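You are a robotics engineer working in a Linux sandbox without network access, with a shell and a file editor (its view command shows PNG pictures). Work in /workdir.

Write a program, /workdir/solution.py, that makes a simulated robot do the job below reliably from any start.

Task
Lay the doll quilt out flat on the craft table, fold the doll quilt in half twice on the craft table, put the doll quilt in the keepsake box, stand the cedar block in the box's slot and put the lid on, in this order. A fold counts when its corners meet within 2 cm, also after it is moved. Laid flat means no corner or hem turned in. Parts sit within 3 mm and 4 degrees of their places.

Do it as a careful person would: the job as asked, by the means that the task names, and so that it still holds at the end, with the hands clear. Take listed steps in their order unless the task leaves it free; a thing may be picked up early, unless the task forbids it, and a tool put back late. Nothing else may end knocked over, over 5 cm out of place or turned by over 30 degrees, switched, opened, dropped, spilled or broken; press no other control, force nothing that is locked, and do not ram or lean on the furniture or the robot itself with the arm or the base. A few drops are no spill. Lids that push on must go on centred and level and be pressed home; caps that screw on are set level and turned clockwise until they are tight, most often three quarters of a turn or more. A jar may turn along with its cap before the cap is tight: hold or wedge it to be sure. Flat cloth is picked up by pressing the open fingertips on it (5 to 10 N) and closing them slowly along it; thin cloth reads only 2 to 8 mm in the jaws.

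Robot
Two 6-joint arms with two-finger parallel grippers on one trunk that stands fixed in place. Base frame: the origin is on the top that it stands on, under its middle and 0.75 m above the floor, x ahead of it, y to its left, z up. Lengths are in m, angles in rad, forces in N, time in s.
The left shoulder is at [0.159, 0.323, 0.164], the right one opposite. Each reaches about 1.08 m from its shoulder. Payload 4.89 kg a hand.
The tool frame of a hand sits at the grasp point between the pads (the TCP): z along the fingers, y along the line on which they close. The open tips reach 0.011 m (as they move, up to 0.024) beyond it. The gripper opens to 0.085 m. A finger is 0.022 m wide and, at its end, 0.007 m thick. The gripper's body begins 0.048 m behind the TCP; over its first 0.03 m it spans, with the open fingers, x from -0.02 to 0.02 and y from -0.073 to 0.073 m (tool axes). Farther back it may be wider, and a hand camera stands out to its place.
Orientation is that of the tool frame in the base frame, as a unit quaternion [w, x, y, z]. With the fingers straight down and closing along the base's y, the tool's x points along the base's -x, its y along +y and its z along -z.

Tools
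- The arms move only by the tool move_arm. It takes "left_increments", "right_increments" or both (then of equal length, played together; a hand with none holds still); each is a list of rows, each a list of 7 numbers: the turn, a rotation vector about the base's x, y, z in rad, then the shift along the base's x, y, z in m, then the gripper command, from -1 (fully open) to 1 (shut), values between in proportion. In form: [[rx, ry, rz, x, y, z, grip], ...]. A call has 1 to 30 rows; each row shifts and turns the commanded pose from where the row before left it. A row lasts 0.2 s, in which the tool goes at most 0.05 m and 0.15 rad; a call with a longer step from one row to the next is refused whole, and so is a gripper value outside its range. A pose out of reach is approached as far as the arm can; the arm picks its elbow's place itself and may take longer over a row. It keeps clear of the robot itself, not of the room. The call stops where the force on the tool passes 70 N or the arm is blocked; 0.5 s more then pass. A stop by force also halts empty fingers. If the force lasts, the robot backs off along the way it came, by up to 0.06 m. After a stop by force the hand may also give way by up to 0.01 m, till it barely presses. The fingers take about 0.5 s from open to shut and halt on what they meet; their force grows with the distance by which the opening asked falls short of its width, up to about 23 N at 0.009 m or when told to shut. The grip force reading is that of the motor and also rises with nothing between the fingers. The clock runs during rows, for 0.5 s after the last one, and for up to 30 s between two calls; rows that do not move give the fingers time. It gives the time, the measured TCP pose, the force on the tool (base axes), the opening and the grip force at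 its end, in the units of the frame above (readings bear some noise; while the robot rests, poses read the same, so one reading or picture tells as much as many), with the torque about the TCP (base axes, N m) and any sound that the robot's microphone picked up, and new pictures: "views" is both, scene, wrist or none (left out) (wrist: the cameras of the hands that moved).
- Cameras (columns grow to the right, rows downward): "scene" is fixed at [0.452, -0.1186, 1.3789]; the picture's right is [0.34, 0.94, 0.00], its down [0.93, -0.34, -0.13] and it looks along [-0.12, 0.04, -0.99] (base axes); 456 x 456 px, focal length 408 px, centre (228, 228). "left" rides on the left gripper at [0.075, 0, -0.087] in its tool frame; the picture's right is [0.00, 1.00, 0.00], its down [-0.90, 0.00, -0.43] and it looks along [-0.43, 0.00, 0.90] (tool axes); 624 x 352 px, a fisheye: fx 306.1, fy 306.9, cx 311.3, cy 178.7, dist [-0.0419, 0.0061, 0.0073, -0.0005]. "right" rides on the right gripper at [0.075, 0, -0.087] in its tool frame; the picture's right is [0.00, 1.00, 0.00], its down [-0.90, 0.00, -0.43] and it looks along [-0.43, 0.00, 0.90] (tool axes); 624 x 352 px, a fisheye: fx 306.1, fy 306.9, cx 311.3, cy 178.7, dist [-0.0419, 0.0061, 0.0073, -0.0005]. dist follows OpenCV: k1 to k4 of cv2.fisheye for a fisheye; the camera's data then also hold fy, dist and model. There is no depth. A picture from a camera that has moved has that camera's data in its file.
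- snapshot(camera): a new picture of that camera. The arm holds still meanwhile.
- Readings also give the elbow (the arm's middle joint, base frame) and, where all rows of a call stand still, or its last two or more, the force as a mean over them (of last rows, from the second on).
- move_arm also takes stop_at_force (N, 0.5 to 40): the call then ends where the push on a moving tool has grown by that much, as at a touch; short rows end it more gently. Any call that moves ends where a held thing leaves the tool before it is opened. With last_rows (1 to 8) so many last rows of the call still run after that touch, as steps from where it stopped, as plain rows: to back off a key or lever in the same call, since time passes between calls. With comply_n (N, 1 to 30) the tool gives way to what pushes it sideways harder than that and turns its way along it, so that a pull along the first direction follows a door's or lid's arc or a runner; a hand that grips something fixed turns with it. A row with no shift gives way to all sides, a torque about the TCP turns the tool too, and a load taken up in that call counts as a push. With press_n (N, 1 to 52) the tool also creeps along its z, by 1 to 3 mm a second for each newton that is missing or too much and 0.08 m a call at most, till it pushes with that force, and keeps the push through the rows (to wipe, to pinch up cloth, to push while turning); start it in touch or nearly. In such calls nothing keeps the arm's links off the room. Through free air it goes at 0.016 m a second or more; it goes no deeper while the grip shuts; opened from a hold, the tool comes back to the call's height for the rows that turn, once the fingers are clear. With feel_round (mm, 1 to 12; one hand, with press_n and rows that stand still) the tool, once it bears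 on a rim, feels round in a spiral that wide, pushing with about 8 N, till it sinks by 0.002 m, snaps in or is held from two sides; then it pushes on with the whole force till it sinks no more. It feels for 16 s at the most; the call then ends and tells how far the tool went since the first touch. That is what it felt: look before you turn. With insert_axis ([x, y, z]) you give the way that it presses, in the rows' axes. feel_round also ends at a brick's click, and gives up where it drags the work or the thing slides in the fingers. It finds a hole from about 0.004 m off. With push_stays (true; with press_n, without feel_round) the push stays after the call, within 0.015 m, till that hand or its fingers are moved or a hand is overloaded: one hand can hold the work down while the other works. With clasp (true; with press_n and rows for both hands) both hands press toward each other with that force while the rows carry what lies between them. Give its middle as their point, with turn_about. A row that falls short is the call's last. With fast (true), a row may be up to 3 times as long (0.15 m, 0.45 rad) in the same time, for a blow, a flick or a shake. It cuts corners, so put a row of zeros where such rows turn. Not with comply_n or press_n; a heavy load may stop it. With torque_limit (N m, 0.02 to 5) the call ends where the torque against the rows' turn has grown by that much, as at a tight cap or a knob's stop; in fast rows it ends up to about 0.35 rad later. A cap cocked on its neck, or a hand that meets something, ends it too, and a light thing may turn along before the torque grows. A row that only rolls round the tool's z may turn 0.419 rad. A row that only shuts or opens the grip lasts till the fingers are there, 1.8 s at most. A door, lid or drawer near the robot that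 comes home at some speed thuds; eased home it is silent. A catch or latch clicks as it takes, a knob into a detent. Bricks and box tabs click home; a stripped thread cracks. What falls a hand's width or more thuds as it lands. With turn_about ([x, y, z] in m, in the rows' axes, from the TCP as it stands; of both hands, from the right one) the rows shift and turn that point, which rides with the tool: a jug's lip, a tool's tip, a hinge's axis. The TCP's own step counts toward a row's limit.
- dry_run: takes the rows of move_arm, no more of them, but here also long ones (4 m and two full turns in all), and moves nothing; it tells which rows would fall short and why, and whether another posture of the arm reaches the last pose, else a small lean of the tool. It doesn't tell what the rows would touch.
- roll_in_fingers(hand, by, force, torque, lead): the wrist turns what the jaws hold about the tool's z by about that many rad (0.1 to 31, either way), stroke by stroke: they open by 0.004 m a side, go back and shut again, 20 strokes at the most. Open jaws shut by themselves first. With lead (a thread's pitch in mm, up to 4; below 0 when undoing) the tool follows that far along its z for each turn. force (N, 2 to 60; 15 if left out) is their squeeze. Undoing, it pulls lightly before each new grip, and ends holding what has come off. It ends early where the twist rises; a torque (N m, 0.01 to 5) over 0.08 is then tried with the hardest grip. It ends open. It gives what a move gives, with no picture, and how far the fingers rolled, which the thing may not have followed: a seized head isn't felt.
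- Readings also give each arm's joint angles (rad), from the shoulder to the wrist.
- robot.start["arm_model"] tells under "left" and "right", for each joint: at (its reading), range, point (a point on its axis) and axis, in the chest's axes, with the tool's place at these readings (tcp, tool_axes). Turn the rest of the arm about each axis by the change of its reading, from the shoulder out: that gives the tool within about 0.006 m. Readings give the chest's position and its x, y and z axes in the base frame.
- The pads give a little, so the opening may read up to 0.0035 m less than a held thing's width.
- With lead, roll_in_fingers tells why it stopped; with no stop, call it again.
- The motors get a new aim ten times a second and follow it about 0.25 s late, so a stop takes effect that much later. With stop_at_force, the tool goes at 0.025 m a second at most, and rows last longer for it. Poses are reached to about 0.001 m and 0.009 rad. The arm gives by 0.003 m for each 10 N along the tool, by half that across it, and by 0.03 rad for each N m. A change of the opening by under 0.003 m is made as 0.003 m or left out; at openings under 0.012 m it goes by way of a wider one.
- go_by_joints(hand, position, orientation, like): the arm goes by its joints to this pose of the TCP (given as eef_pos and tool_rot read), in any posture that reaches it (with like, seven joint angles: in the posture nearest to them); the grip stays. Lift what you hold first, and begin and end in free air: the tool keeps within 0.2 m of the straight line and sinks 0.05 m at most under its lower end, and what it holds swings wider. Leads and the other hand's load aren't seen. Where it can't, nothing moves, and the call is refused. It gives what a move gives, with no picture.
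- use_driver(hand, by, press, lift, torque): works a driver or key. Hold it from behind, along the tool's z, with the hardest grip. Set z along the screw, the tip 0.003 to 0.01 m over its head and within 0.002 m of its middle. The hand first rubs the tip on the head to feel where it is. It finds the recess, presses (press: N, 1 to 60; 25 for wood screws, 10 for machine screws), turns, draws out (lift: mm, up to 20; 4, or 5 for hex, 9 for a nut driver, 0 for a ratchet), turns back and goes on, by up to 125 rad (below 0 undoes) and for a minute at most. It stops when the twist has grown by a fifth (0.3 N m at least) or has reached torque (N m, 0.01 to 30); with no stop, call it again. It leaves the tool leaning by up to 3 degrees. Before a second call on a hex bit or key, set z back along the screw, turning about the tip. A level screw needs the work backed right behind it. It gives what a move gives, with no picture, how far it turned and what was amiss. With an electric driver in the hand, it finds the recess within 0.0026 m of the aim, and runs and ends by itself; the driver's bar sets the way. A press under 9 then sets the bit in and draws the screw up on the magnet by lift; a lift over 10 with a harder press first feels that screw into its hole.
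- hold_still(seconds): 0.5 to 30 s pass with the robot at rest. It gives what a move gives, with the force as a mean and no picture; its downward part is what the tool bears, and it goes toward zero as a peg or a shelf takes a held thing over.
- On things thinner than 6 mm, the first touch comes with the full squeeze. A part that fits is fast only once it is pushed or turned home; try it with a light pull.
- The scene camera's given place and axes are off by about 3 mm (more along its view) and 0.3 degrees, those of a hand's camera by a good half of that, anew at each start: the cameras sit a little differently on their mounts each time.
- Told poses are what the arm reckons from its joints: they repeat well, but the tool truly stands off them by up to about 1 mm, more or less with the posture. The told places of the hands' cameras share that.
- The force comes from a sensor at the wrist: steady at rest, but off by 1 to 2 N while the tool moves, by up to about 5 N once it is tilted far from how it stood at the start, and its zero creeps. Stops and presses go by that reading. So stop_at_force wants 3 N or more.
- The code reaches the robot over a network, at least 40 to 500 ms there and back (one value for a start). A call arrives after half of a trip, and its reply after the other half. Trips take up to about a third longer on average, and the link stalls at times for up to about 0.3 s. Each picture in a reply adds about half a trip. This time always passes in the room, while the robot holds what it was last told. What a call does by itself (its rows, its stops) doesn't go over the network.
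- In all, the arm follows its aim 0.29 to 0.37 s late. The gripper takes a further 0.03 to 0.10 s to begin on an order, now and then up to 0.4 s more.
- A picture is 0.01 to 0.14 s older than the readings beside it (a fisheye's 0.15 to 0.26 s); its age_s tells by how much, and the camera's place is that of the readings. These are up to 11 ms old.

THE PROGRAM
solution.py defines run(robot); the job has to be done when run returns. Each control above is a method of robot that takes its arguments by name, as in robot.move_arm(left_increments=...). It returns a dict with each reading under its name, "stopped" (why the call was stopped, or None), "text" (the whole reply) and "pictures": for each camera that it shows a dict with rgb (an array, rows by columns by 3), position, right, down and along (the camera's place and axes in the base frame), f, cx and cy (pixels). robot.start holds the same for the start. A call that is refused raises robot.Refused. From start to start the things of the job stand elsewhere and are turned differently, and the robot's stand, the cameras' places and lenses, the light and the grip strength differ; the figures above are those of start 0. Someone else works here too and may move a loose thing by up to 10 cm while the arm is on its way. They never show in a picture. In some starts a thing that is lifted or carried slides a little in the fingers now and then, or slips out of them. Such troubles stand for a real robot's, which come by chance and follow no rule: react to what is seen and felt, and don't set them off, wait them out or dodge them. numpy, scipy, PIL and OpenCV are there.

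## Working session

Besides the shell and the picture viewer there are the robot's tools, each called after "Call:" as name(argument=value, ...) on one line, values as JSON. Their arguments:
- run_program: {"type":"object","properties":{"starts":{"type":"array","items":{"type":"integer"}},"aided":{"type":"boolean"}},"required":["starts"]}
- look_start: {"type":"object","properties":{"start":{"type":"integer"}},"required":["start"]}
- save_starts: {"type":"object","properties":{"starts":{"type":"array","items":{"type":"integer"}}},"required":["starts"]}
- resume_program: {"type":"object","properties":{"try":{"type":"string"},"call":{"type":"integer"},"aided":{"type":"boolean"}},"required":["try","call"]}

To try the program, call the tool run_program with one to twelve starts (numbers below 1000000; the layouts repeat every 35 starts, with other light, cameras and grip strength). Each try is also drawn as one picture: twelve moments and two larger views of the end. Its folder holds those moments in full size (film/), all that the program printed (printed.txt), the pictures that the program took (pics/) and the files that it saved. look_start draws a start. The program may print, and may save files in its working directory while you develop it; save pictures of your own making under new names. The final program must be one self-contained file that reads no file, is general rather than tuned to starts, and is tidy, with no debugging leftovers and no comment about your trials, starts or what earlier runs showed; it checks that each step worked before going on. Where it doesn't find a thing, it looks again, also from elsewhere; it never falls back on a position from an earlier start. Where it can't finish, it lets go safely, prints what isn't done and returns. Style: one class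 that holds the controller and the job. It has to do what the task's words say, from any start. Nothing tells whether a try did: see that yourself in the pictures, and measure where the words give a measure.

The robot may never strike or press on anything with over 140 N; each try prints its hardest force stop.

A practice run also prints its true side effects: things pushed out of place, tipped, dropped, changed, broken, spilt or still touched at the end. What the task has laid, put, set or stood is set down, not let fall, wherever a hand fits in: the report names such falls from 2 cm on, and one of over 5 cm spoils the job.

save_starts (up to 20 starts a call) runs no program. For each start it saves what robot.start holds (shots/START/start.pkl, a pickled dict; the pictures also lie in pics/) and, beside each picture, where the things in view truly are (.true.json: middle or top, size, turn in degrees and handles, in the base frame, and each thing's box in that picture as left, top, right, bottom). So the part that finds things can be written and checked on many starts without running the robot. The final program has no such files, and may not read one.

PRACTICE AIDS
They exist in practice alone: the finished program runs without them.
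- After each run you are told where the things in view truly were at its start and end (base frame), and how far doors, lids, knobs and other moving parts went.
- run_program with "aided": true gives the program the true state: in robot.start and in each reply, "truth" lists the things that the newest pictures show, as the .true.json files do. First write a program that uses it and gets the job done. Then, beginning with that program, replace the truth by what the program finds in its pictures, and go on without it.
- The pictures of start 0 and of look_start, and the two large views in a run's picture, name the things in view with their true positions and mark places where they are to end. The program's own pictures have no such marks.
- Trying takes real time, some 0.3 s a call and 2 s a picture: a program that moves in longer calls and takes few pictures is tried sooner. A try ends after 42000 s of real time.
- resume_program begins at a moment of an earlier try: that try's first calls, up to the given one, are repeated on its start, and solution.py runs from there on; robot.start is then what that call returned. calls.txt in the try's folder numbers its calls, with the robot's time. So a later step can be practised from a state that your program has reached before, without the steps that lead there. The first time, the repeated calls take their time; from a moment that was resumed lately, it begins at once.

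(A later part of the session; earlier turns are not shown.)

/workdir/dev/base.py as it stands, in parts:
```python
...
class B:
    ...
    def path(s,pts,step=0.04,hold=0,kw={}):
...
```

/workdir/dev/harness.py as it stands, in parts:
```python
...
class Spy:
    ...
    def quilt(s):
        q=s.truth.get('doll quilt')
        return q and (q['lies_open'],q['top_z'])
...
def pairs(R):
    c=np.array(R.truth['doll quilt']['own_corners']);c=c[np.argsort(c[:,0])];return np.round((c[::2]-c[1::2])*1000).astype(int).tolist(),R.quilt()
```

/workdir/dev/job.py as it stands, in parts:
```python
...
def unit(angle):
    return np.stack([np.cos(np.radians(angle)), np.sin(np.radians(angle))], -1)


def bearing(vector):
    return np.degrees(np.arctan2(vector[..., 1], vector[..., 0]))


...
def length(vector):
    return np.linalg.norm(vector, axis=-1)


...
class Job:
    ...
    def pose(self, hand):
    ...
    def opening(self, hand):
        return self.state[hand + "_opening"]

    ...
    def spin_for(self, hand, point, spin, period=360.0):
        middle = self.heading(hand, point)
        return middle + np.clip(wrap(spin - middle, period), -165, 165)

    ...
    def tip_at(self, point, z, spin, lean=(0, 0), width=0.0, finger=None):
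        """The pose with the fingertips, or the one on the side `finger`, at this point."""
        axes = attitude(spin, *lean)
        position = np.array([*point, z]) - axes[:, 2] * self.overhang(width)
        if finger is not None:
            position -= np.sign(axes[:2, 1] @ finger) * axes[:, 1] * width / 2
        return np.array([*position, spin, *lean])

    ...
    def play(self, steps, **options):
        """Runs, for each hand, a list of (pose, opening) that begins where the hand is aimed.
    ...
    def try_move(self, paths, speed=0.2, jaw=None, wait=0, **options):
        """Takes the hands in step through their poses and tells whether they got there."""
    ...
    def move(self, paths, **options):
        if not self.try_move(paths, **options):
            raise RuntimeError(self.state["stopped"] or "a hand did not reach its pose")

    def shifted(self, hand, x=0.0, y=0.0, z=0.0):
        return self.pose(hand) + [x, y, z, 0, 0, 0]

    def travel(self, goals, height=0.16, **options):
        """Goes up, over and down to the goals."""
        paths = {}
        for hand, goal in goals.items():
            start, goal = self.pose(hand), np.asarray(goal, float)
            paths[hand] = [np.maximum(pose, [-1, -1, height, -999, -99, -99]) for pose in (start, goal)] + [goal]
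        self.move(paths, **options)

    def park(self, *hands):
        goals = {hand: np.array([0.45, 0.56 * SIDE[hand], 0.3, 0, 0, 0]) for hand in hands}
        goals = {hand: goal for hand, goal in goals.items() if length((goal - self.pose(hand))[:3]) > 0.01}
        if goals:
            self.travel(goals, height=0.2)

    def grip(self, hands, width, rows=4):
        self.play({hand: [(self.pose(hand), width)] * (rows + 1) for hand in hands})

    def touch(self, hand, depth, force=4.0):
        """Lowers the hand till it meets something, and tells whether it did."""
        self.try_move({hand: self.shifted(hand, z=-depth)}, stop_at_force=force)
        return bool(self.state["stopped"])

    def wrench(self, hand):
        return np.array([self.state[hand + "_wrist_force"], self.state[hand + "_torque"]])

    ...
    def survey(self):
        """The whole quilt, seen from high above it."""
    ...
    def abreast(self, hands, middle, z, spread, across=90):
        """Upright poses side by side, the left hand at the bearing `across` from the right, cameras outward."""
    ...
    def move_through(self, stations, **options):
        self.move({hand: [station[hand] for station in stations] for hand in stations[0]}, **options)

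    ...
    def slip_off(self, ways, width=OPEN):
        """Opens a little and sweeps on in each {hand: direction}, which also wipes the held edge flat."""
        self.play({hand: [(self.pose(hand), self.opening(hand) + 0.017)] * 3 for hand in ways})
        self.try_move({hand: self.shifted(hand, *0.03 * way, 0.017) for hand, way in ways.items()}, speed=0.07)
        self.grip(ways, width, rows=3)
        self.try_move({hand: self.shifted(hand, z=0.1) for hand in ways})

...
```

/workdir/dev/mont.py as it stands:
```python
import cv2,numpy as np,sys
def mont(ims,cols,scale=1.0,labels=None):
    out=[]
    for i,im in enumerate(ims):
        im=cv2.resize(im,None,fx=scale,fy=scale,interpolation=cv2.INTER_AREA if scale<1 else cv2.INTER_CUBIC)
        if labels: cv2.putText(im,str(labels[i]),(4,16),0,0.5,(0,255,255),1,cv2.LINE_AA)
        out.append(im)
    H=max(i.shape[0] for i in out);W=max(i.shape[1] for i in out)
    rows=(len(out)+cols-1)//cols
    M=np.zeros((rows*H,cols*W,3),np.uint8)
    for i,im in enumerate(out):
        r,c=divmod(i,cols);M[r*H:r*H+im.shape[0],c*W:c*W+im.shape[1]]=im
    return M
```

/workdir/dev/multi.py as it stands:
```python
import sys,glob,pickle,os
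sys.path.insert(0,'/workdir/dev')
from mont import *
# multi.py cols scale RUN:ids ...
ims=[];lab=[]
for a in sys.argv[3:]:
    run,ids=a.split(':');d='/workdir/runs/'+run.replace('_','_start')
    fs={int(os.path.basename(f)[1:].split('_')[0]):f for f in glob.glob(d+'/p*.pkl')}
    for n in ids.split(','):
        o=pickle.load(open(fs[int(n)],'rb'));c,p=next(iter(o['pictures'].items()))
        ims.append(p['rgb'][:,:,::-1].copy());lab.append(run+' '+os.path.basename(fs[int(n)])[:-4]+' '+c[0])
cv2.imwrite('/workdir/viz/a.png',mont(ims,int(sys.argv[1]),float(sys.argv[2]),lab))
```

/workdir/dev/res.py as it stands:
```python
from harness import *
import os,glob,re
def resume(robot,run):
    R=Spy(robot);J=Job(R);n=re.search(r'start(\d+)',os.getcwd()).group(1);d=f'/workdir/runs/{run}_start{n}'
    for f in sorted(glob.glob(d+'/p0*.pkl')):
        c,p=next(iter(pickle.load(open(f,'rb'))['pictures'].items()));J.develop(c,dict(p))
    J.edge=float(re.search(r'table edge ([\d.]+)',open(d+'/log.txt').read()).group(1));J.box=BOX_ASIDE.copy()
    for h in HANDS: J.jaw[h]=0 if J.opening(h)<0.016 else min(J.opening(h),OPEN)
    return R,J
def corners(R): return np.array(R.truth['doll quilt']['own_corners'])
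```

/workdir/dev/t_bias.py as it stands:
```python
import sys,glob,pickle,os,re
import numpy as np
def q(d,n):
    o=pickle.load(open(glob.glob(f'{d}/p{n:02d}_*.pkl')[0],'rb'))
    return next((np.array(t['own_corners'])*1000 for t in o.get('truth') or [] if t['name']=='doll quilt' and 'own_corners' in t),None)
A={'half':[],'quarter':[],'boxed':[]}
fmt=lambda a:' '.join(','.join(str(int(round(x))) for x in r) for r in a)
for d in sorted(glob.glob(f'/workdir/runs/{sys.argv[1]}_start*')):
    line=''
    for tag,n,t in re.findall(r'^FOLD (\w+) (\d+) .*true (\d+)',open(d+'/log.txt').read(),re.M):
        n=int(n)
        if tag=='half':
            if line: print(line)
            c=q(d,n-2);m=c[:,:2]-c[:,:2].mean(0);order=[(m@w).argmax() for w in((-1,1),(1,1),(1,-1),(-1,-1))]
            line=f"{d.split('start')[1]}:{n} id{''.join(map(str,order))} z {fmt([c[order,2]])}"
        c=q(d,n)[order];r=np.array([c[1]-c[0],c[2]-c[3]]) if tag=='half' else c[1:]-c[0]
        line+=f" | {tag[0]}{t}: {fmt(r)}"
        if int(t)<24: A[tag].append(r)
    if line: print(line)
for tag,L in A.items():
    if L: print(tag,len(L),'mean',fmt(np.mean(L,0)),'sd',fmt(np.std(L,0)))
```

Call:
run_program(starts=[81,83,84,85,86,87,88,89,90,92,93,94], aided=true)

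```text
start 81: the program ran to its end; ended at 1900 s after 809 calls; force stops 0; side effects: none; picture: runs/109_start81/film.png
truly, at the start (base frame, m): doll quilt middle [0.461, 0.02, 0.023], its own corners [[0.481, 0.0, 0.001], [0.55, 0.115, 0.004], [0.436, 0.124, 0.001], [0.381, -0.094, 0.002]], 25% lying open; craft table top [0.34, 0.05, 0.0], turned 90.0 degrees; keepsake box top [0.554, -0.329, 0.006], turned 118.0 degrees; keepsake box middle [0.537, -0.337, 0.032], turned 118.0 degrees; cedar block middle [0.694, 0.373, 0.027], turned -124.0 degrees; keepsake box lid middle [0.401, 0.415, 0.022], turned -115.0 degrees; cedar block board middle [0.663, 0.314, 0.004], turned 79.0 degrees
truly, at the end (base frame, m): craft table top [0.34, 0.05, 0.0], turned 90.0 degrees; keepsake box middle [0.521, -0.318, 0.032], turned 120.0 degrees; keepsake box lid middle [0.521, -0.319, 0.079], turned -60.0 degrees; cedar block board middle [0.663, 0.314, 0.004], turned 79.0 degrees
Failed: the quilt's corners do not meet
Failed: the quilt's end is not in the fingers
Done.

start 83: the program ran to its end; ended at 891 s after 391 calls; force stops 0; side effects: none; picture: runs/109_start83/film.png
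truly, at the start (base frame, m): doll quilt middle [0.363, 0.107, 0.02], its own corners [[0.38, 0.079, 0.001], [0.453, 0.16, 0.001], [0.383, 0.196, 0.001], [0.276, -0.023, 0.002]], 27% lying open; craft table top [0.29, 0.1, 0.0], turned 90.0 degrees; keepsake box top [0.466, -0.269, 0.006], turned -75.0 degrees; keepsake box middle [0.484, -0.264, 0.032], turned -75.0 degrees; cedar block middle [0.657, 0.418, 0.027], turned 13.0 degrees; keepsake box lid middle [0.358, 0.497, 0.022], turned -114.0 degrees
truly, at the end (base frame, m): doll quilt middle [0.473, -0.27, 0.009], its own corners [[0.535, -0.159, 0.009], [0.536, -0.165, 0.007], [0.543, -0.167, 0.011], [0.531, -0.157, 0.012]], 27% lying open; craft table top [0.29, 0.1, 0.0], turned 90.0 degrees; keepsake box top [0.465, -0.264, 0.006], turned -72.0 degrees; keepsake box middle [0.483, -0.258, 0.032], turned -72.0 degrees; keepsake box lid middle [0.484, -0.258, 0.079], turned -73.0 degrees; cedar block board middle [0.609, 0.405, 0.004], turned 80.0 degrees
Done.

start 84: the program ran to its end; ended at 1023 s after 460 calls; force stops 1, the hardest at 94 N; side effects: none; picture: runs/109_start84/film.png
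truly, at the start (base frame, m): doll quilt middle [0.41, 0.129, 0.024], its own corners [[0.433, 0.095, 0.001], [0.501, 0.218, 0.008], [0.331, 0.155, 0.037], [0.399, 0.037, 0.006]], 23% lying open; craft table top [0.29, 0.1, 0.0], turned 90.0 degrees; keepsake box top [0.468, -0.248, 0.006], turned -109.0 degrees; keepsake box middle [0.486, -0.254, 0.032], turned -109.0 degrees; cedar block middle [0.635, 0.409, 0.03], turned 121.0 degrees; keepsake box lid middle [0.374, 0.469, 0.022], turned 97.0 degrees; cedar block board middle [0.619, 0.435, 0.004], turned 84.0 degrees
truly, at the end (base frame, m): doll quilt middle [0.463, -0.238, 0.009], its own corners [[0.347, -0.29, 0.009], [0.352, -0.286, 0.007], [0.344, -0.282, 0.016], [0.35, -0.293, 0.009]], 27% lying open; craft table top [0.29, 0.1, 0.0], turned 90.0 degrees; keepsake box top [0.472, -0.245, 0.006], turned -110.0 degrees; keepsake box middle [0.49, -0.252, 0.032], turned -110.0 degrees; keepsake box lid middle [0.489, -0.252, 0.079], turned 70.0 degrees; cedar block board middle [0.619, 0.435, 0.004], turned 84.0 degrees
Spreading the quilt again: the hem is not where it was seen
Spreading the quilt again: the cloth did not stay in the fingers
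Failed: stopped in row 25 (left hand): the held thing left the tool; the commanded pose is now the measured one
Done.

start 85: the program ran to its end; ended at 826 s after 378 calls; force stops 0; side effects: none; picture: runs/109_start85/film.png
truly, at the start (base frame, m): doll quilt middle [0.486, 0.09, 0.02], its own corners [[0.495, 0.059, 0.001], [0.589, 0.127, 0.004], [0.492, 0.187, 0.001], [0.41, -0.005, 0.001]], 28% lying open; craft table top [0.29, 0.1, 0.0], turned 90.0 degrees; keepsake box top [0.511, -0.152, 0.006], turned -173.0 degrees; keepsake box middle [0.513, -0.171, 0.032], turned -173.0 degrees; cedar block middle [0.638, 0.375, 0.03], turned -25.0 degrees; keepsake box lid middle [0.362, 0.477, 0.022], turned 92.0 degrees
truly, at the end (base frame, m): doll quilt middle [0.513, -0.142, 0.01], its own corners [[0.418, -0.058, 0.012], [0.412, -0.066, 0.009], [0.414, -0.061, 0.008], [0.424, -0.059, 0.007]], 26% lying open; craft table top [0.29, 0.1, 0.0], turned 90.0 degrees; keepsake box middle [0.516, -0.17, 0.032], turned -172.0 degrees; keepsake box lid middle [0.516, -0.171, 0.079], turned 8.0 degrees; cedar block board middle [0.61, 0.369, 0.004], turned 84.0 degrees
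Failed: stopped in row 4 (left hand): the held thing left the tool; the commanded pose is now the measured one
Failed: stopped in row 12 (left hand): the held thing left the tool; the commanded pose is now the measured one
Done.

start 86: the program ran to its end; ended at 804 s after 336 calls; force stops 0; side effects: none; picture: runs/109_start86/film.png
truly, at the start (base frame, m): doll quilt middle [0.436, 0.098, 0.021], its own corners [[0.458, 0.078, 0.001], [0.523, 0.206, 0.018], [0.443, 0.186, 0.001], [0.346, -0.017, 0.001]], 27% lying open; craft table top [0.29, 0.1, 0.0], turned 90.0 degrees; keepsake box top [0.505, -0.235, 0.006], turned 10.0 degrees; keepsake box middle [0.501, -0.217, 0.032], turned 10.0 degrees; cedar block middle [0.633, 0.353, 0.03], turned 120.0 degrees; keepsake box lid middle [0.372, 0.477, 0.022], turned 105.0 degrees
truly, at the end (base frame, m): craft table top [0.29, 0.1, 0.0], turned 90.0 degrees; keepsake box middle [0.497, -0.212, 0.032], turned 8.0 degrees; keepsake box lid middle [0.497, -0.212, 0.079], turned -172.0 degrees; cedar block board middle [0.608, 0.365, 0.004], turned 84.0 degrees
Done.

start 87: the program ran to its end; ended at 1012 s after 438 calls; force stops 0; side effects: none; picture: runs/109_start87/film.png
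truly, at the start (base frame, m): doll quilt middle [0.532, 0.055, 0.024], its own corners [[0.547, 0.022, 0.001], [0.646, 0.106, 0.013], [0.524, 0.131, 0.001], [0.455, -0.023, 0.003]], 23% lying open; craft table top [0.34, 0.05, 0.0], turned 90.0 degrees; keepsake box top [0.546, -0.224, 0.006], turned 79.0 degrees; keepsake box middle [0.528, -0.221, 0.032], turned 79.0 degrees; cedar block middle [0.676, 0.375, 0.03], turned -19.0 degrees; keepsake box lid middle [0.377, 0.409, 0.022], turned 126.0 degrees; cedar block board middle [0.662, 0.349, 0.004], turned 64.0 degrees
truly, at the end (base frame, m): doll quilt middle [0.535, -0.215, 0.01], its own corners [[0.425, -0.271, 0.01], [0.427, -0.276, 0.01], [0.424, -0.273, 0.009], [0.426, -0.269, 0.007]], 26% lying open; craft table top [0.34, 0.05, 0.0], turned 90.0 degrees; keepsake box top [0.545, -0.221, 0.006], turned 75.0 degrees; keepsake box middle [0.526, -0.216, 0.032], turned 75.0 degrees; keepsake box lid middle [0.526, -0.216, 0.079], turned 75.0 degrees; cedar block board middle [0.662, 0.349, 0.004], turned 64.0 degrees
Failed: stopped in row 22 (left hand): the held thing left the tool; the commanded pose is now the measured one
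Failed: stopped in row 11 (left hand): the held thing left the tool; the commanded pose is now the measured one
Done.

start 88: the program ran to its end; ended at 1739 s after 663 calls; force stops 1, the hardest at 71 N; side effects: none; picture: runs/109_start88/film.png
truly, at the start (base frame, m): doll quilt middle [0.381, 0.133, 0.024], its own corners [[0.406, 0.109, 0.001], [0.476, 0.231, 0.021], [0.389, 0.249, 0.001], [0.331, 0.07, 0.001]], 29% lying open; craft table top [0.29, 0.1, 0.0], turned 90.0 degrees; keepsake box top [0.441, -0.258, 0.006], turned -13.0 degrees; keepsake box middle [0.445, -0.24, 0.032], turned -13.0 degrees; cedar block middle [0.656, 0.367, 0.022], turned 111.0 degrees; keepsake box lid middle [0.376, 0.466, 0.022], turned -83.0 degrees; cedar block board middle [0.615, 0.457, 0.004], turned 62.0 degrees
truly, at the end (base frame, m): craft table top [0.29, 0.1, 0.0], turned 90.0 degrees; keepsake box middle [0.439, -0.24, 0.032], turned -11.0 degrees; keepsake box lid middle [0.44, -0.241, 0.079], turned -11.0 degrees; cedar block board middle [0.615, 0.457, 0.004], turned 62.0 degrees
Done.

start 89: the program ran to its end; ended at 1340 s after 597 calls; force stops 0; side effects: none; picture: runs/109_start89/film.png
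truly, at the start (base frame, m): doll quilt middle [0.447, 0.012, 0.02], its own corners [[0.46, -0.017, 0.001], [0.529, 0.107, 0.016], [0.442, 0.121, 0.001], [0.358, -0.118, 0.002]], 27% lying open; craft table top [0.34, 0.05, 0.0], turned 90.0 degrees; keepsake box top [0.512, -0.262, 0.006], turned 19.0 degrees; keepsake box middle [0.506, -0.244, 0.032], turned 19.0 degrees; cedar block middle [0.734, 0.35, 0.009], turned -127.0 degrees; keepsake box lid middle [0.435, 0.432, 0.022], turned -98.0 degrees; cedar block board middle [0.671, 0.325, 0.004], turned 105.0 degrees
truly, at the end (base frame, m): craft table top [0.34, 0.05, 0.0], turned 90.0 degrees; keepsake box middle [0.507, -0.238, 0.032], turned 17.0 degrees; keepsake box lid middle [0.507, -0.238, 0.079], turned -163.0 degrees; cedar block board middle [0.672, 0.326, 0.004], turned 105.0 degrees
Failed: the quilt's corners do not meet
Spreading the quilt again: the cloth did not stay in the fingers
Spreading the quilt again: the cloth did not stay in the fingers
Done.

start 90: the program ran to its end; ended at 982 s after 408 calls; force stops 0; side effects: none; picture: runs/109_start90/film.png
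truly, at the start (base frame, m): doll quilt middle [0.347, 0.113, 0.019], its own corners [[0.367, 0.079, 0.001], [0.445, 0.156, 0.001], [0.338, 0.2, 0.001], [0.242, 0.004, 0.004]], 32% lying open; craft table top [0.29, 0.1, 0.0], turned 90.0 degrees; keepsake box top [0.473, -0.226, 0.006], turned -21.0 degrees; keepsake box middle [0.48, -0.209, 0.032], turned -21.0 degrees; cedar block middle [0.63, 0.367, 0.028], turned 113.0 degrees; keepsake box lid middle [0.353, 0.488, 0.022], turned -139.0 degrees; cedar block board middle [0.629, 0.427, 0.004], turned 93.0 degrees
truly, at the end (base frame, m): doll quilt middle [0.481, -0.218, 0.01], its own corners [[0.437, -0.104, 0.012], [0.428, -0.105, 0.009], [0.431, -0.101, 0.008], [0.437, -0.104, 0.007]], 27% lying open; craft table top [0.29, 0.1, 0.0], turned 90.0 degrees; keepsake box middle [0.484, -0.207, 0.032], turned -22.0 degrees; keepsake box lid middle [0.484, -0.207, 0.079], turned 159.0 degrees; cedar block board middle [0.629, 0.427, 0.004], turned 93.0 degrees
Done.

start 92: the program ran to its end; ended at 885 s after 349 calls; force stops 0; side effects: none; picture: runs/109_start92/film.png
truly, at the start (base frame, m): doll quilt middle [0.388, 0.017, 0.022], its own corners [[0.415, -0.006, 0.001], [0.481, 0.122, 0.014], [0.345, 0.116, 0.001], [0.326, -0.105, 0.001]], 28% lying open; craft table top [0.34, 0.05, 0.0], turned 90.0 degrees; keepsake box top [0.524, -0.206, 0.006], turned 81.0 degrees; keepsake box middle [0.505, -0.203, 0.032], turned 81.0 degrees; cedar block middle [0.698, 0.339, 0.03], turned -77.0 degrees; keepsake box lid middle [0.436, 0.449, 0.022], turned 91.0 degrees; cedar block board middle [0.665, 0.369, 0.004], turned 97.0 degrees
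truly, at the end (base frame, m): craft table top [0.34, 0.05, 0.0], turned 90.0 degrees; keepsake box middle [0.505, -0.202, 0.032], turned 80.0 degrees; keepsake box lid middle [0.504, -0.202, 0.079], turned 80.0 degrees; cedar block board middle [0.665, 0.369, 0.004], turned 97.0 degrees
Done.

start 93: the program ran to its end; ended at 859 s after 379 calls; force stops 0; side effects: none; picture: runs/109_start93/film.png
truly, at the start (base frame, m): doll quilt middle [0.428, 0.017, 0.021], its own corners [[0.452, -0.013, 0.001], [0.538, 0.069, 0.002], [0.425, 0.085, 0.001], [0.358, -0.1, 0.002]], 30% lying open; craft table top [0.34, 0.05, 0.0], turned 90.0 degrees; keepsake box top [0.532, -0.269, 0.006], turned -18.0 degrees; keepsake box middle [0.538, -0.251, 0.032], turned -18.0 degrees; cedar block middle [0.7, 0.442, 0.009], turned 175.0 degrees; keepsake box lid middle [0.432, 0.443, 0.022], turned -168.0 degrees; cedar block board middle [0.649, 0.364, 0.004], turned 79.0 degrees
truly, at the end (base frame, m): craft table top [0.34, 0.05, 0.0], turned 90.0 degrees; keepsake box middle [0.539, -0.26, 0.032], turned -14.0 degrees; keepsake box lid middle [0.539, -0.26, 0.079], turned 166.0 degrees; cedar block board middle [0.649, 0.364, 0.004], turned 79.0 degrees
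Done.

start 94: the program ran to its end; ended at 1990 s after 870 calls; force stops 1, the hardest at 75 N; side effects: none; picture: runs/109_start94/film.png
truly, at the start (base frame, m): doll quilt middle [0.47, 0.09, 0.022], its own corners [[0.489, 0.061, 0.001], [0.554, 0.187, 0.012], [0.491, 0.204, 0.001], [0.387, 0.016, 0.003]], 25% lying open; craft table top [0.34, 0.05, 0.0], turned 90.0 degrees; keepsake box top [0.551, -0.253, 0.006], turned -12.0 degrees; keepsake box middle [0.555, -0.234, 0.032], turned -12.0 degrees; cedar block middle [0.686, 0.368, 0.03], turned 96.0 degrees; keepsake box lid middle [0.401, 0.431, 0.022], turned -117.0 degrees; cedar block board middle [0.654, 0.357, 0.004], turned 76.0 degrees
truly, at the end (base frame, m): craft table top [0.34, 0.05, 0.0], turned 90.0 degrees; keepsake box middle [0.55, -0.232, 0.032], turned -11.0 degrees; keepsake box lid middle [0.55, -0.233, 0.079], turned -11.0 degrees; cedar block board middle [0.654, 0.357, 0.004], turned 76.0 degrees
Failed: the quilt's corners do not meet
Spreading the quilt again: the cloth did not stay in the fingers
Done.
```

```bash
cd /workdir; python dev/t_bias.py 109 | sed 's/ id[0-9]* / /'; for s in 81 83 84 85 86 87 88 89 90 92 93 94; do echo "== $s rounds $(grep -c ^laid runs/109_start$s/log.txt)"; grep -E "^FAILED|^stroked|^smoothed|stopped|propped" runs/109_start$s/log.txt | cut -c1-90; done
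```

```text
81:28 z 4,1,1,9 | h30: 372,10,-1 358,38,0 | q33: 0,-10,9 31,2,7 16,-23,-7
81:61 z 14,1,1,2 | h21: -13,7,1 -18,11,0
81:82 z 17,1,1,12 | h60: -46,39,0 -12,6,-2 | q60: -48,35,0 -47,36,5 -43,41,11 | b19: -12,2,1 -18,-1,5 -14,4,9
83:26 z 16,1,1,1 | h33: -22,25,0 -3,4,0 | q33: -24,23,0 -23,18,6 -14,25,6 | b19: -6,1,2 -10,-3,6 6,7,4
84:32 z 1,15,1,4 | h16: 370,-2,13 374,-1,0 | q23: 4,-3,2 11,3,18 2,-7,-1 | b16: -2,-4,0 8,6,7 6,-3,-2
85:15 z 1,1,1,1 | h5: 375,-3,1 372,1,0 | q13: 3,-6,1 12,2,3 3,-5,-2 | b13: -3,-4,1 4,3,4 9,1,-1
86:20 z 1,1,1,1 | h6: -1,6,0 -2,5,2 | q13: -1,6,1 2,4,4 7,9,6 | b10: -4,1,2 -6,-1,3 0,6,6
87:20 z 23,1,1,1 | h7: -4,3,5 -2,7,1 | q9: -3,4,2 4,-1,3 6,4,4 | b7: -4,1,2 -6,-4,2 -2,2,3
88:57 z 1,1,1,1 | h8: -3,2,1 -7,3,1 | q9: -3,2,2 -7,-2,5 -4,1,5 | b10: -4,-1,1 -9,-2,3 -6,3,4
89:16 z 1,6,1,1 | h21: -18,-11,4 -14,7,0
89:47 z 1,4,25,6 | h31: -5,4,2 -16,2,27 | q32: -4,2,2 7,-13,2 15,4,28 | b26: -6,0,2 8,-20,2 1,3,13
90:28 z 1,1,11,1 | h12: -5,5,0 -3,2,11 | q11: -5,5,1 -2,-1,3 5,4,5 | b10: -7,1,1 -9,-4,2 -1,0,5
92:19 z 1,1,3,1 | h8: 2,2,1 -7,1,4 | q9: 2,1,1 -5,-3,1 -2,5,3 | b11: 0,-1,1 -10,-5,0 -8,1,4
93:23 z 8,1,15,2 | h19: -7,4,1 -12,-4,14 | q12: -7,3,1 -7,-7,3 -5,1,11 | b13: -6,1,1 -10,-8,2 -7,1,9
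94:36 z 1,20,1,12 | h22: 367,-15,15 376,-1,3 | q161: 145,-69,0 5,-9,3 1,-5,-2
94:88 z 13,1,13,1 | h32: -24,21,3 -13,7,10 | q33: -24,21,0 -26,17,1 -24,22,3 | b18: -12,3,1 -18,0,2 -14,6,2
half 11 mean 97,0,4 96,3,3 sd 168,7,5 170,4,5
quarter 8 mean -1,2,1 1,-1,5 2,2,4 sd 4,4,0 7,3,5 4,5,4
boxed 11 mean -5,0,1 -8,-2,3 -3,3,4 sd 4,2,1 8,4,2 7,3,3
== 81 rounds 10
smoothed 24 448.0 (1.0, 0.009) [6. 1. 9. 2.]
FAILED 41 609.0 the quilt's corners do not meet
smoothed 57 945.3 (0.99, 0.014) [2. 2. 6. 4.]
FAILED 63 1052.8 the quilt's end is not in the fingers
smoothed 78 1334.3 (0.98, 0.017) [3. 5. 4. 1.]
== 83 rounds 4
smoothed 22 393.9 (1.0, 0.016) [5. 4. 6. 1.]
== 84 rounds 3
   stopped 13 close stopped in row 2 (left hand): the force on the tool passed its limit a
smoothed 17 280.7 (0.97, 0.023) [370. 370. 370. 370.]
smoothed 26 436.3 (1.0, 0.026) [ 2.  2. 14.  3.]
stroked 28 467.9 (1.0, 0.015) [2. 2. 2. 2.]
   stopped 81 lid stopped in row 25 (left hand): the held thing left the tool; the command
FAILED 81 923.9 stopped in row 25 (left hand): the held thing left the tool; the commanded
== 85 rounds 1
smoothed 11 191.5 (0.99, 0.009) [8. 3. 4. 4.]
  propped 0.0126 0.0052
   stopped 64 lid stopped in row 4 (left hand): the held thing left the tool; the commande
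FAILED 64 649.5 stopped in row 4 (left hand): the held thing left the tool; the commanded 
   stopped 71 lid stopped in row 12 (left hand): the held thing left the tool; the command
FAILED 71 724.0 stopped in row 12 (left hand): the held thing left the tool; the commanded
== 86 rounds 2
smoothed 16 288.3 (0.99, 0.006) [1. 2. 2. 6.]
== 87 rounds 2
smoothed 16 307.0 (1.0, 0.023) [5. 5. 3. 4.]
  propped 0.0127 0.0051
   stopped 71 lid stopped in row 22 (left hand): the held thing left the tool; the command
FAILED 71 825.5 stopped in row 22 (left hand): the held thing left the tool; the commanded
   stopped 78 lid stopped in row 11 (left hand): the held thing left the tool; the command
FAILED 78 903.6 stopped in row 11 (left hand): the held thing left the tool; the commanded
== 88 rounds 10
smoothed 17 350.6 (1.0, 0.008) [370. 370. 370. 370.]
smoothed 22 468.7 (1.0, 0.008) [370. 370. 370. 370.]
smoothed 27 579.2 (0.99, 0.008) [370. 370. 370. 370.]
smoothed 33 702.5 (0.99, 0.018) [370. 370. 370. 370.]
smoothed 38 816.1 (1.0, 0.014) [370. 370. 370. 370.]
smoothed 43 929.2 (1.0, 0.012) [370. 370. 370. 370.]
   stopped 46 close stopped in row 8 (left hand): the force on the tool passed its limit a
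smoothed 48 1042.5 (1.0, 0.01) [370. 370. 370. 370.]
smoothed 53 1157.7 (1.0, 0.011) [4. 7. 6. 5.]
== 89 rounds 8
smoothed 12 228.6 (1.0, 0.011) [4. 4. 6. 7.]
FAILED 16 295.1 the quilt's corners do not meet
smoothed 42 838.6 (0.98, 0.027) [ 6. 16.  1.  1.]
stroked 43 860.4 (1.0, 0.025) [6. 7. 2. 2.]
   stopped 86 block stopped in row 2 (right hand): it sank and bears again, or is held fro
== 90 rounds 4
smoothed 23 427.1 (0.99, 0.013) [10. 14.  3.  9.]
stroked 24 475.3 (1.0, 0.011) [9. 2. 3. 2.]
== 92 rounds 2
smoothed 15 304.4 (0.99, 0.008) [2. 3. 8. 4.]
== 93 rounds 2
smoothed 12 225.7 (0.8, 0.031) [370. 370. 370. 370.]
smoothed 19 357.2 (1.0, 0.015) [2. 6. 2. 6.]
== 94 rounds 14
smoothed 26 494.7 (0.89, 0.026) [370. 370. 370. 370.]
smoothed 32 618.9 (1.0, 0.02) [3. 1. 7. 5.]
FAILED 49 771.3 the quilt's corners do not meet
   stopped 63 close stopped in row 3 (left hand): the force on the tool passed its limit a
smoothed 73 1256.5 (0.95, 0.025) [370. 370. 370. 370.]
smoothed 78 1356.7 (0.98, 0.023) [ 5. 10.  5. 27.]
smoothed 83 1456.1 (0.98, 0.024) [ 4. 16.  4. 21.]
stroked 84 1490.2 (1.0, 0.013) [5. 4. 4. 7.]
```

```bash
cd /workdir; python dev/multi.py 3 1.0 109_81:58,60 109_83:25 109_89:13,15,46 109_94:33,35,39 109_88:17,22,27 && echo ok; grep -B3 "FOLD half" runs/109_start81/log.txt runs/109_start89/log.txt runs/109_start83/log.txt | cut -c15-150 | grep -v '^$'
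```

```text
ok
81/log.txt-  across 178.24600299950217 [0.    0.    0.    0.666]
81/log.txt-  top pinched {'left': 0.0024, 'right': 0.0019}
81/log.txt-  spread 0.34941592694094525
81/log.txt:FOLD half 28 517.4 true 30 excess [9. 3.] bare 12 whole 0.92 tip 6 corners [[255, 90, 1], [613, 128, 1], [612, 125, 5], [240,
81/log.txt-  across 86.36557074070427 [0.    0.    0.574 0.   ]
81/log.txt-  top pinched {'left': 0.0024, 'right': 0.0024}
81/log.txt-  spread 0.3404051997252686
81/log.txt:FOLD half 61 1016.0 true 21 excess [17.  0.] bare 13 whole 0.87 tip 7 corners [[619, 114, 1], [637, 103, 1], [261, 106, 1], [
81/log.txt-  across 86.53066355946034 [0.  0.  0.6 0. ]
81/log.txt-  top pinched {'left': 0.0024, 'right': 0.0024}
81/log.txt-  spread 0.33990076493000126
81/log.txt:FOLD half 82 1404.2 true 60 excess [11.  2.] bare 14 whole 0.93 tip 8 corners [[247, 114, 1], [619, 111, 1], [293, 75, 1], [6
89/log.txt-  across 91.24085737200517 [0.496 0.    0.    0.   ]
89/log.txt-  top pinched {'left': 0.002, 'right': 0.0024}
89/log.txt-  spread 0.34917842144095906
89/log.txt:FOLD half 16 295.1 true 21 excess [21. -3.] bare 18 whole 0.67 tip 7 corners [[253, 96, 1], [622, 107, 2], [608, 114, 2], [23
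89/log.txt-  across 91.46690280498916 [0.441 0.    0.    0.   ]
89/log.txt-  top pinched {'left': 0.0024, 'right': 0.0024}
89/log.txt-  spread 0.3409698227116294
89/log.txt:FOLD half 47 926.5 true 31 excess [12.  3.] bare 11 whole 0.91 tip 7 corners [[626, 107, 1], [253, 110, 4], [248, 114, 6], [6
83/log.txt-  across 90.84528005897972 [0.    0.    0.686 0.   ]
83/log.txt-  top pinched {'left': 0.0024, 'right': 0.0024}
83/log.txt-  spread 0.33976218153290694
83/log.txt:FOLD half 26 461.9 true 33 excess [13.  5.] bare 8 whole 0.93 tip 8 corners [[251, 115, 1], [273, 90, 1], [626, 111, 1], [623
```

View /workdir/viz/a.png

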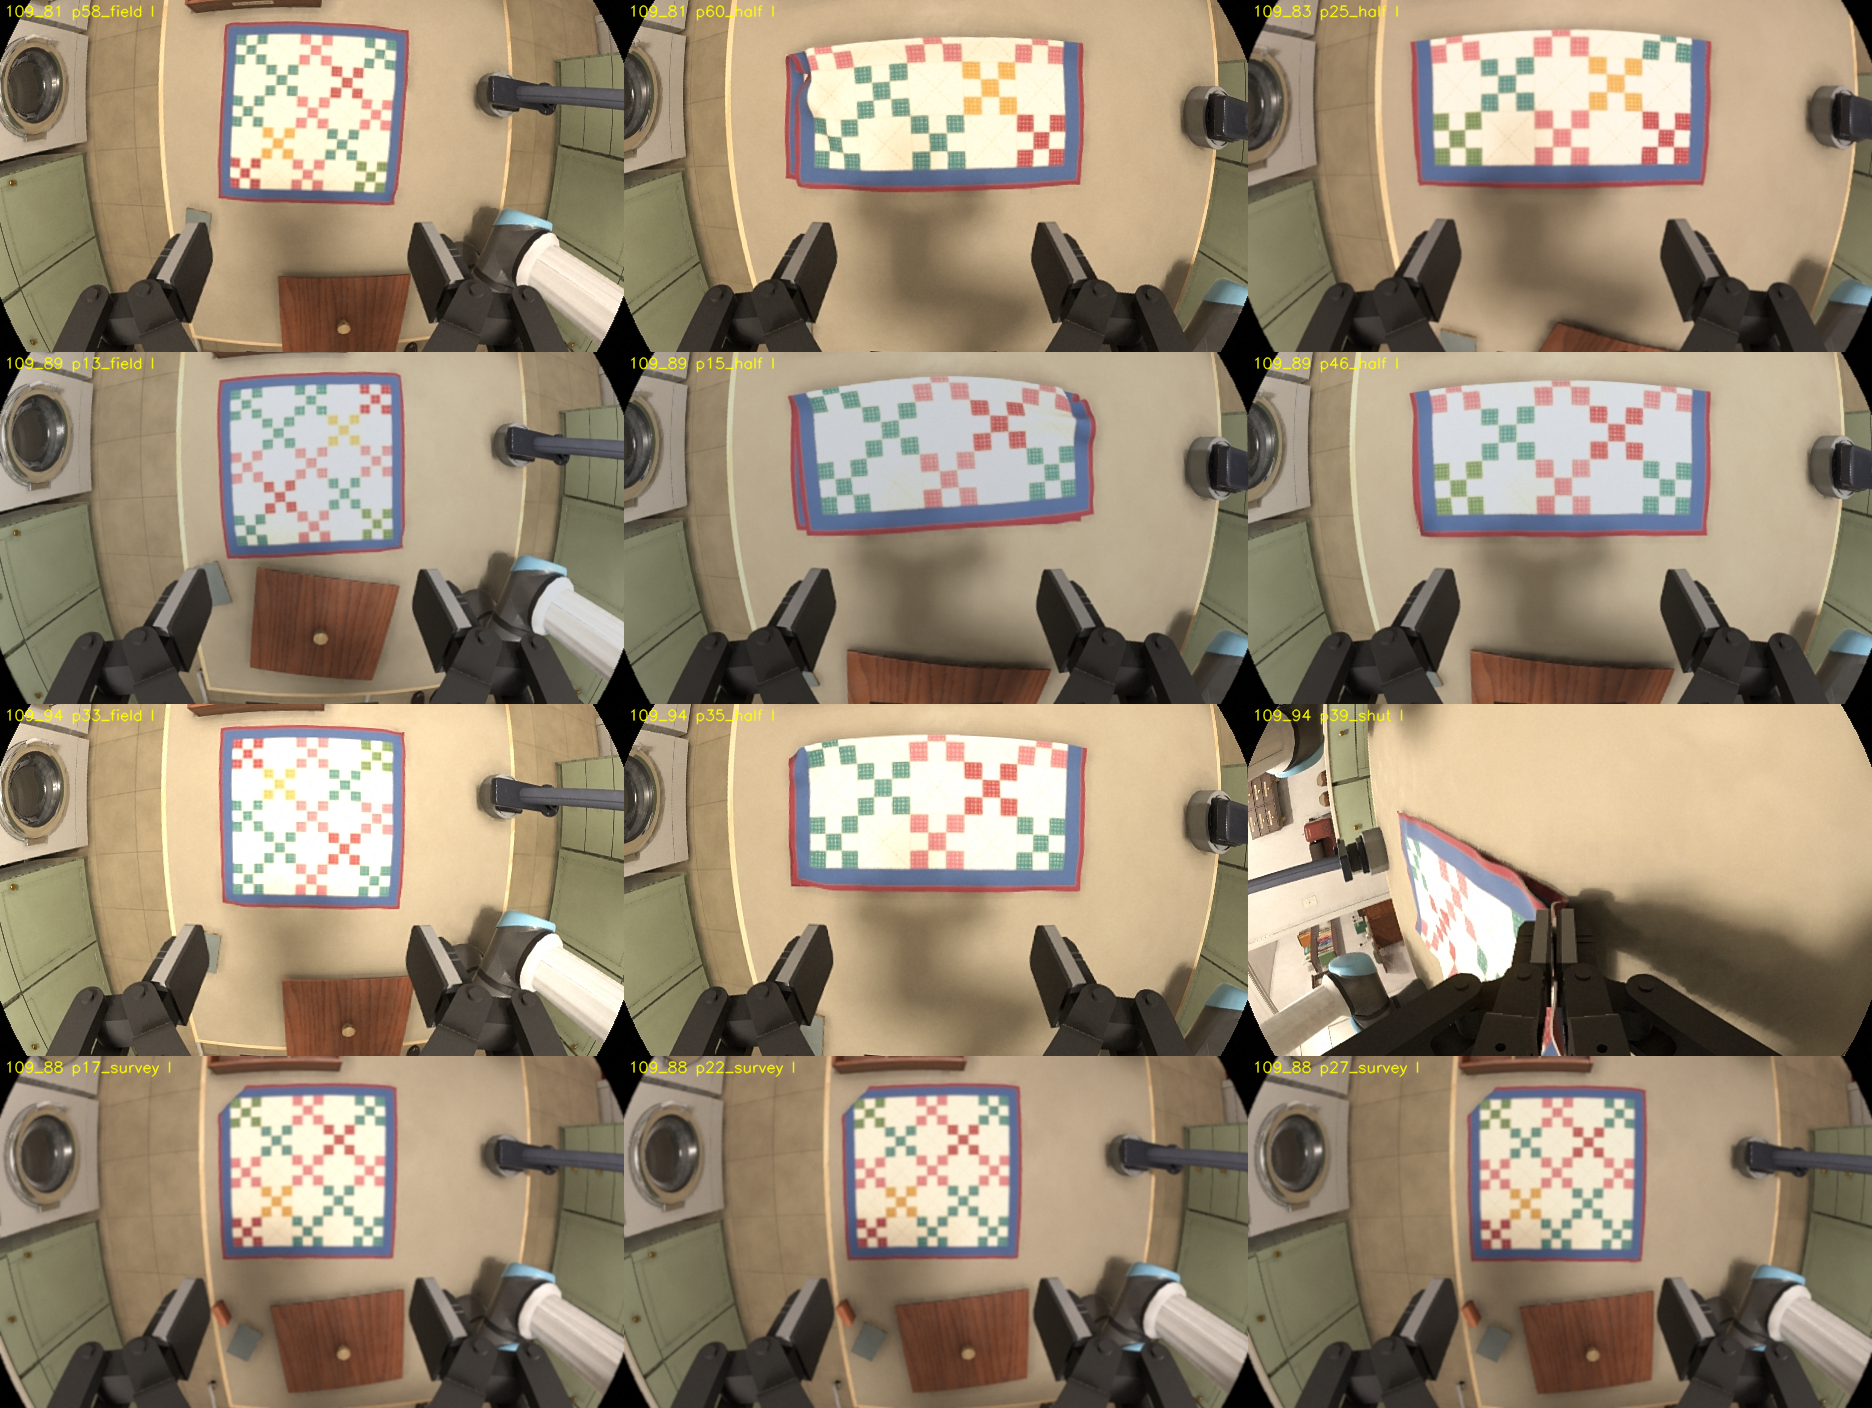

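```bash
cd /workdir; cat > solution.py <<'E'
import sys;sys.path.insert(0,'/workdir/dev')
from res import *
@guarded
def run(robot):
    R,J=resume(robot,'106');J.survey();c=corners(R);print(c[3],R.quilt())
    m=c[:,:2].mean(0);out=unit(bearing(c[3,:2]-m));tip=c[3,:2]+0.016*out
    hand='right' if tip[1]<0.05 else 'left';J.park(*[h for h in HANDS if h!=hand])
    spin=J.spin_for(hand,tip,bearing(out),180)
    def show(t): R.tag=t;R.snapshot(camera=hand);print(t,corners(R)[3],J.wrench(hand)[0])
    J.travel({hand:J.tip_at(tip-0.05*out,0.006,spin)},jaw=0)
    J.move({hand:J.tip_at(tip-0.008*out,0.006,spin)},speed=0.04)
    J.move({hand:J.shifted(hand,z=0.04)},speed=0.1);show('swept only')
    for inward,f,t in ((0.013,6,1),(0.013,6,15),(0.013,30,4),(0.0,6,3)):
        J.move({hand:J.tip_at(tip-inward*out,0.02,spin)});J.touch(hand,0.03)
        J.play({hand:[(J.pose(hand),0)]*(5*t+1)},press_n=f);w=J.wrench(hand)[0][2]
        J.move({hand:J.shifted(hand,z=0.04)},speed=0.1);show(f'{inward} {f} {t} {w}')
E
grep -n snapshot runs/109_start83/calls.txt | sed -n '22p;24p'
```

```text
171:171 394.0 s snapshot
177:177 405.6 s snapshot
```

Call:
resume_program(try="runs/106_start80", call=92, aided=true)

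```text
start 80: the program ran to its end; ended at 292 s after 35 calls; force stops 0; side effects: none; picture: runs/110_start80/film.png
truly, at the start (base frame, m): doll quilt middle [0.353, 0.1, 0.023], its own corners [[0.377, 0.072, 0.001], [0.442, 0.182, 0.033], [0.361, 0.223, 0.001], [0.324, 0.015, 0.003]], 26% lying open; craft table top [0.29, 0.1, 0.0], turned 90.0 degrees; keepsake box top [0.469, -0.134, 0.006], turned 168.0 degrees; keepsake box middle [0.465, -0.153, 0.032], turned 168.0 degrees; cedar block middle [0.619, 0.359, 0.028], turned -51.0 degrees; keepsake box lid middle [0.372, 0.475, 0.022], turned -163.0 degrees; cedar block board middle [0.625, 0.421, 0.004], turned 95.0 degrees
truly, at the end (base frame, m): doll quilt middle [0.47, 0.093, 0.003], its own corners [[0.624, -0.086, 0.001], [0.634, 0.164, 0.017], [0.292, 0.284, 0.001], [0.291, -0.083, 0.009]], 85% lying open; craft table top [0.29, 0.1, 0.0], turned 90.0 degrees; keepsake box top [0.521, -0.292, 0.006], turned 179.0 degrees; keepsake box middle [0.52, -0.311, 0.032], turned 179.0 degrees; cedar block middle [0.619, 0.359, 0.028], turned -51.0 degrees; keepsake box lid middle [0.372, 0.475, 0.022], turned -163.0 degrees; cedar block board middle [0.625, 0.421, 0.004], turned 95.0 degrees
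[ 0.296 -0.076  0.013] (0.85, 0.025)
swept only [ 0.29  -0.083  0.013] [-0.2  0.  -1.8]
0.013 6 1 4.1 [ 0.29  -0.083  0.01 ] [-0.5 -0.6 -1.3]
0.013 6 15 23.1 [ 0.29  -0.083  0.01 ] [-0.2 -0.4 -1.8]
0.013 30 4 30.6 [ 0.291 -0.083  0.009] [ 0.   0.4 -1.8]
0.0 6 3 6.2 [ 0.291 -0.083  0.009] [-0.3 -0.9 -1.2]
```

```bash
cd /workdir; n=$(grep -n snapshot runs/106_start82/calls.txt | sed -n '18p' | cut -d: -f1); sed -n "$n,$((n+17))p" runs/106_start82/calls.txt | tr '\n' ';'; cat > solution.py <<'E'
import sys;sys.path.insert(0,'/workdir/dev')
from res import *
@guarded
def run(robot):
    R,J=resume(robot,'106')
    def show(t): R.tag=t;R.hold_still(seconds=.5);R.snapshot(camera='left');R.snapshot(camera='right');print(t,pairs(R),J.opening('left'),J.opening('right'))
    show('down')
    ways={"left": unit(-90), "right": 0.25 * unit(-90)};self=J
    self.play({hand: [(self.pose(hand), self.opening(hand) + 0.017)] * 3 for hand in ways});show('open')
    self.try_move({hand: self.shifted(hand, *0.03 * way, 0.017) for hand, way in ways.items()}, speed=0.07);show('swept')
    self.grip(ways, OPEN, rows=3)
    self.try_move({hand: self.shifted(hand, z=0.1) for hand in ways});show('up')
E
```

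```text
146 382.0 s snapshot;147 386.9 s move_arm;148 389.0 s move_arm;149 392.5 s move_arm;150 393.7 s move_arm;151 395.8 s move_arm;152 398.8 s move_arm;153 399.9 s move_arm;154 401.2 s move_arm;155 403.1 s move_arm;156 409.9 s move_arm;157 414.8 s move_arm;158 416.4 s move_arm;159 418.0 s move_arm;160 419.9 s move_arm;161 421.5 s move_arm;162 427.7 s move_arm;163 431.8 s move_arm;
```

```bash
cd /workdir; cat > solution.py <<'E'
import sys;sys.path.insert(0,'/workdir/dev')
from res import *
@guarded
def run(robot):
    R,J=resume(robot,'106');self=J
    def show(t): R.tag=t;R.hold_still(seconds=.5);R.snapshot(camera='left');R.snapshot(camera='right');print(t,np.round(corners(R)*1000).astype(int).tolist(),J.opening('left'),J.opening('right'))
    show('stretched')
    d=(self.pose("left") - self.pose("right"))[:2];spread,across=length(d),bearing(d)
    middle = (self.pose("left") + self.pose("right"))[:2] / 2
    goal = FOLDED + [0, 0.2]
    self.move_through([self.abreast(HANDS, middle + (goal - middle) * t, 0.27, spread, across + (180 - across) * t)
                       for t in np.linspace(0, 1, 7)], speed=0.12, wait=2);show('hang')
    self.move_through([self.abreast(HANDS, goal - [0, along], z, spread, 180) for along, z in (
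        (0, 0.215), (0.07, 0.18), (0.15, 0.125), (0.25, 0.04), (0.28, 0.031))], speed=0.12)
    show('down')
    ways={"left": unit(-90), "right": 0.25 * unit(-90)}
    self.slip_off(ways);show('up')
E
```

```text
(no output)
```

Call:
resume_program(try="runs/106_start82", call=155, aided=true)

```text
start 82: the program ran to its end; ended at 433 s after 19 calls; force stops 0; side effects: none; picture: runs/111_start82/film.png
truly, at the start (base frame, m): doll quilt middle [0.435, 0.06, 0.021], its own corners [[0.458, 0.026, 0.001], [0.53, 0.152, 0.024], [0.404, 0.134, 0.001], [0.362, -0.059, 0.005]], 28% lying open; craft table top [0.34, 0.05, 0.0], turned 90.0 degrees; keepsake box top [0.481, -0.278, 0.006], turned -8.0 degrees; keepsake box middle [0.484, -0.259, 0.032], turned -8.0 degrees; cedar block middle [0.712, 0.378, 0.022], turned -70.0 degrees; keepsake box lid middle [0.441, 0.442, 0.022], turned 97.0 degrees
truly, at the end (base frame, m): doll quilt middle [0.439, 0.026, 0.003], its own corners [[0.634, 0.106, 0.001], [0.619, 0.114, 0.001], [0.245, 0.113, 0.001], [0.26, 0.109, 0.002]], 51% lying open; craft table top [0.34, 0.05, 0.0], turned 90.0 degrees; keepsake box top [0.519, -0.333, 0.006], turned -1.0 degrees; keepsake box middle [0.52, -0.314, 0.032], turned -1.0 degrees; cedar block middle [0.712, 0.378, 0.022], turned -70.0 degrees; keepsake box lid middle [0.441, 0.442, 0.022], turned 97.0 degrees; cedar block board middle [0.673, 0.324, 0.004], turned 101.0 degrees
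stretched [[296, -135, 1], [602, -110, 1], [590, 258, 1], [279, 234, 1]] 0.0025 0.0025
hang [[634, 232, 82], [620, 231, 85], [255, 222, 75], [265, 228, 76]] 0.0025 0.0025
down [[634, 105, 1], [619, 113, 1], [244, 114, 1], [259, 109, 2]] 0.0025 0.0025
up [[634, 106, 1], [619, 114, 1], [245, 113, 1], [260, 109, 2]] 0.0853 0.0853
```

```bash
cd /workdir; python dev/multi.py 3 1.0 111_82:1,2,4,5,6,8 && echo ok
```

```text
ok
```

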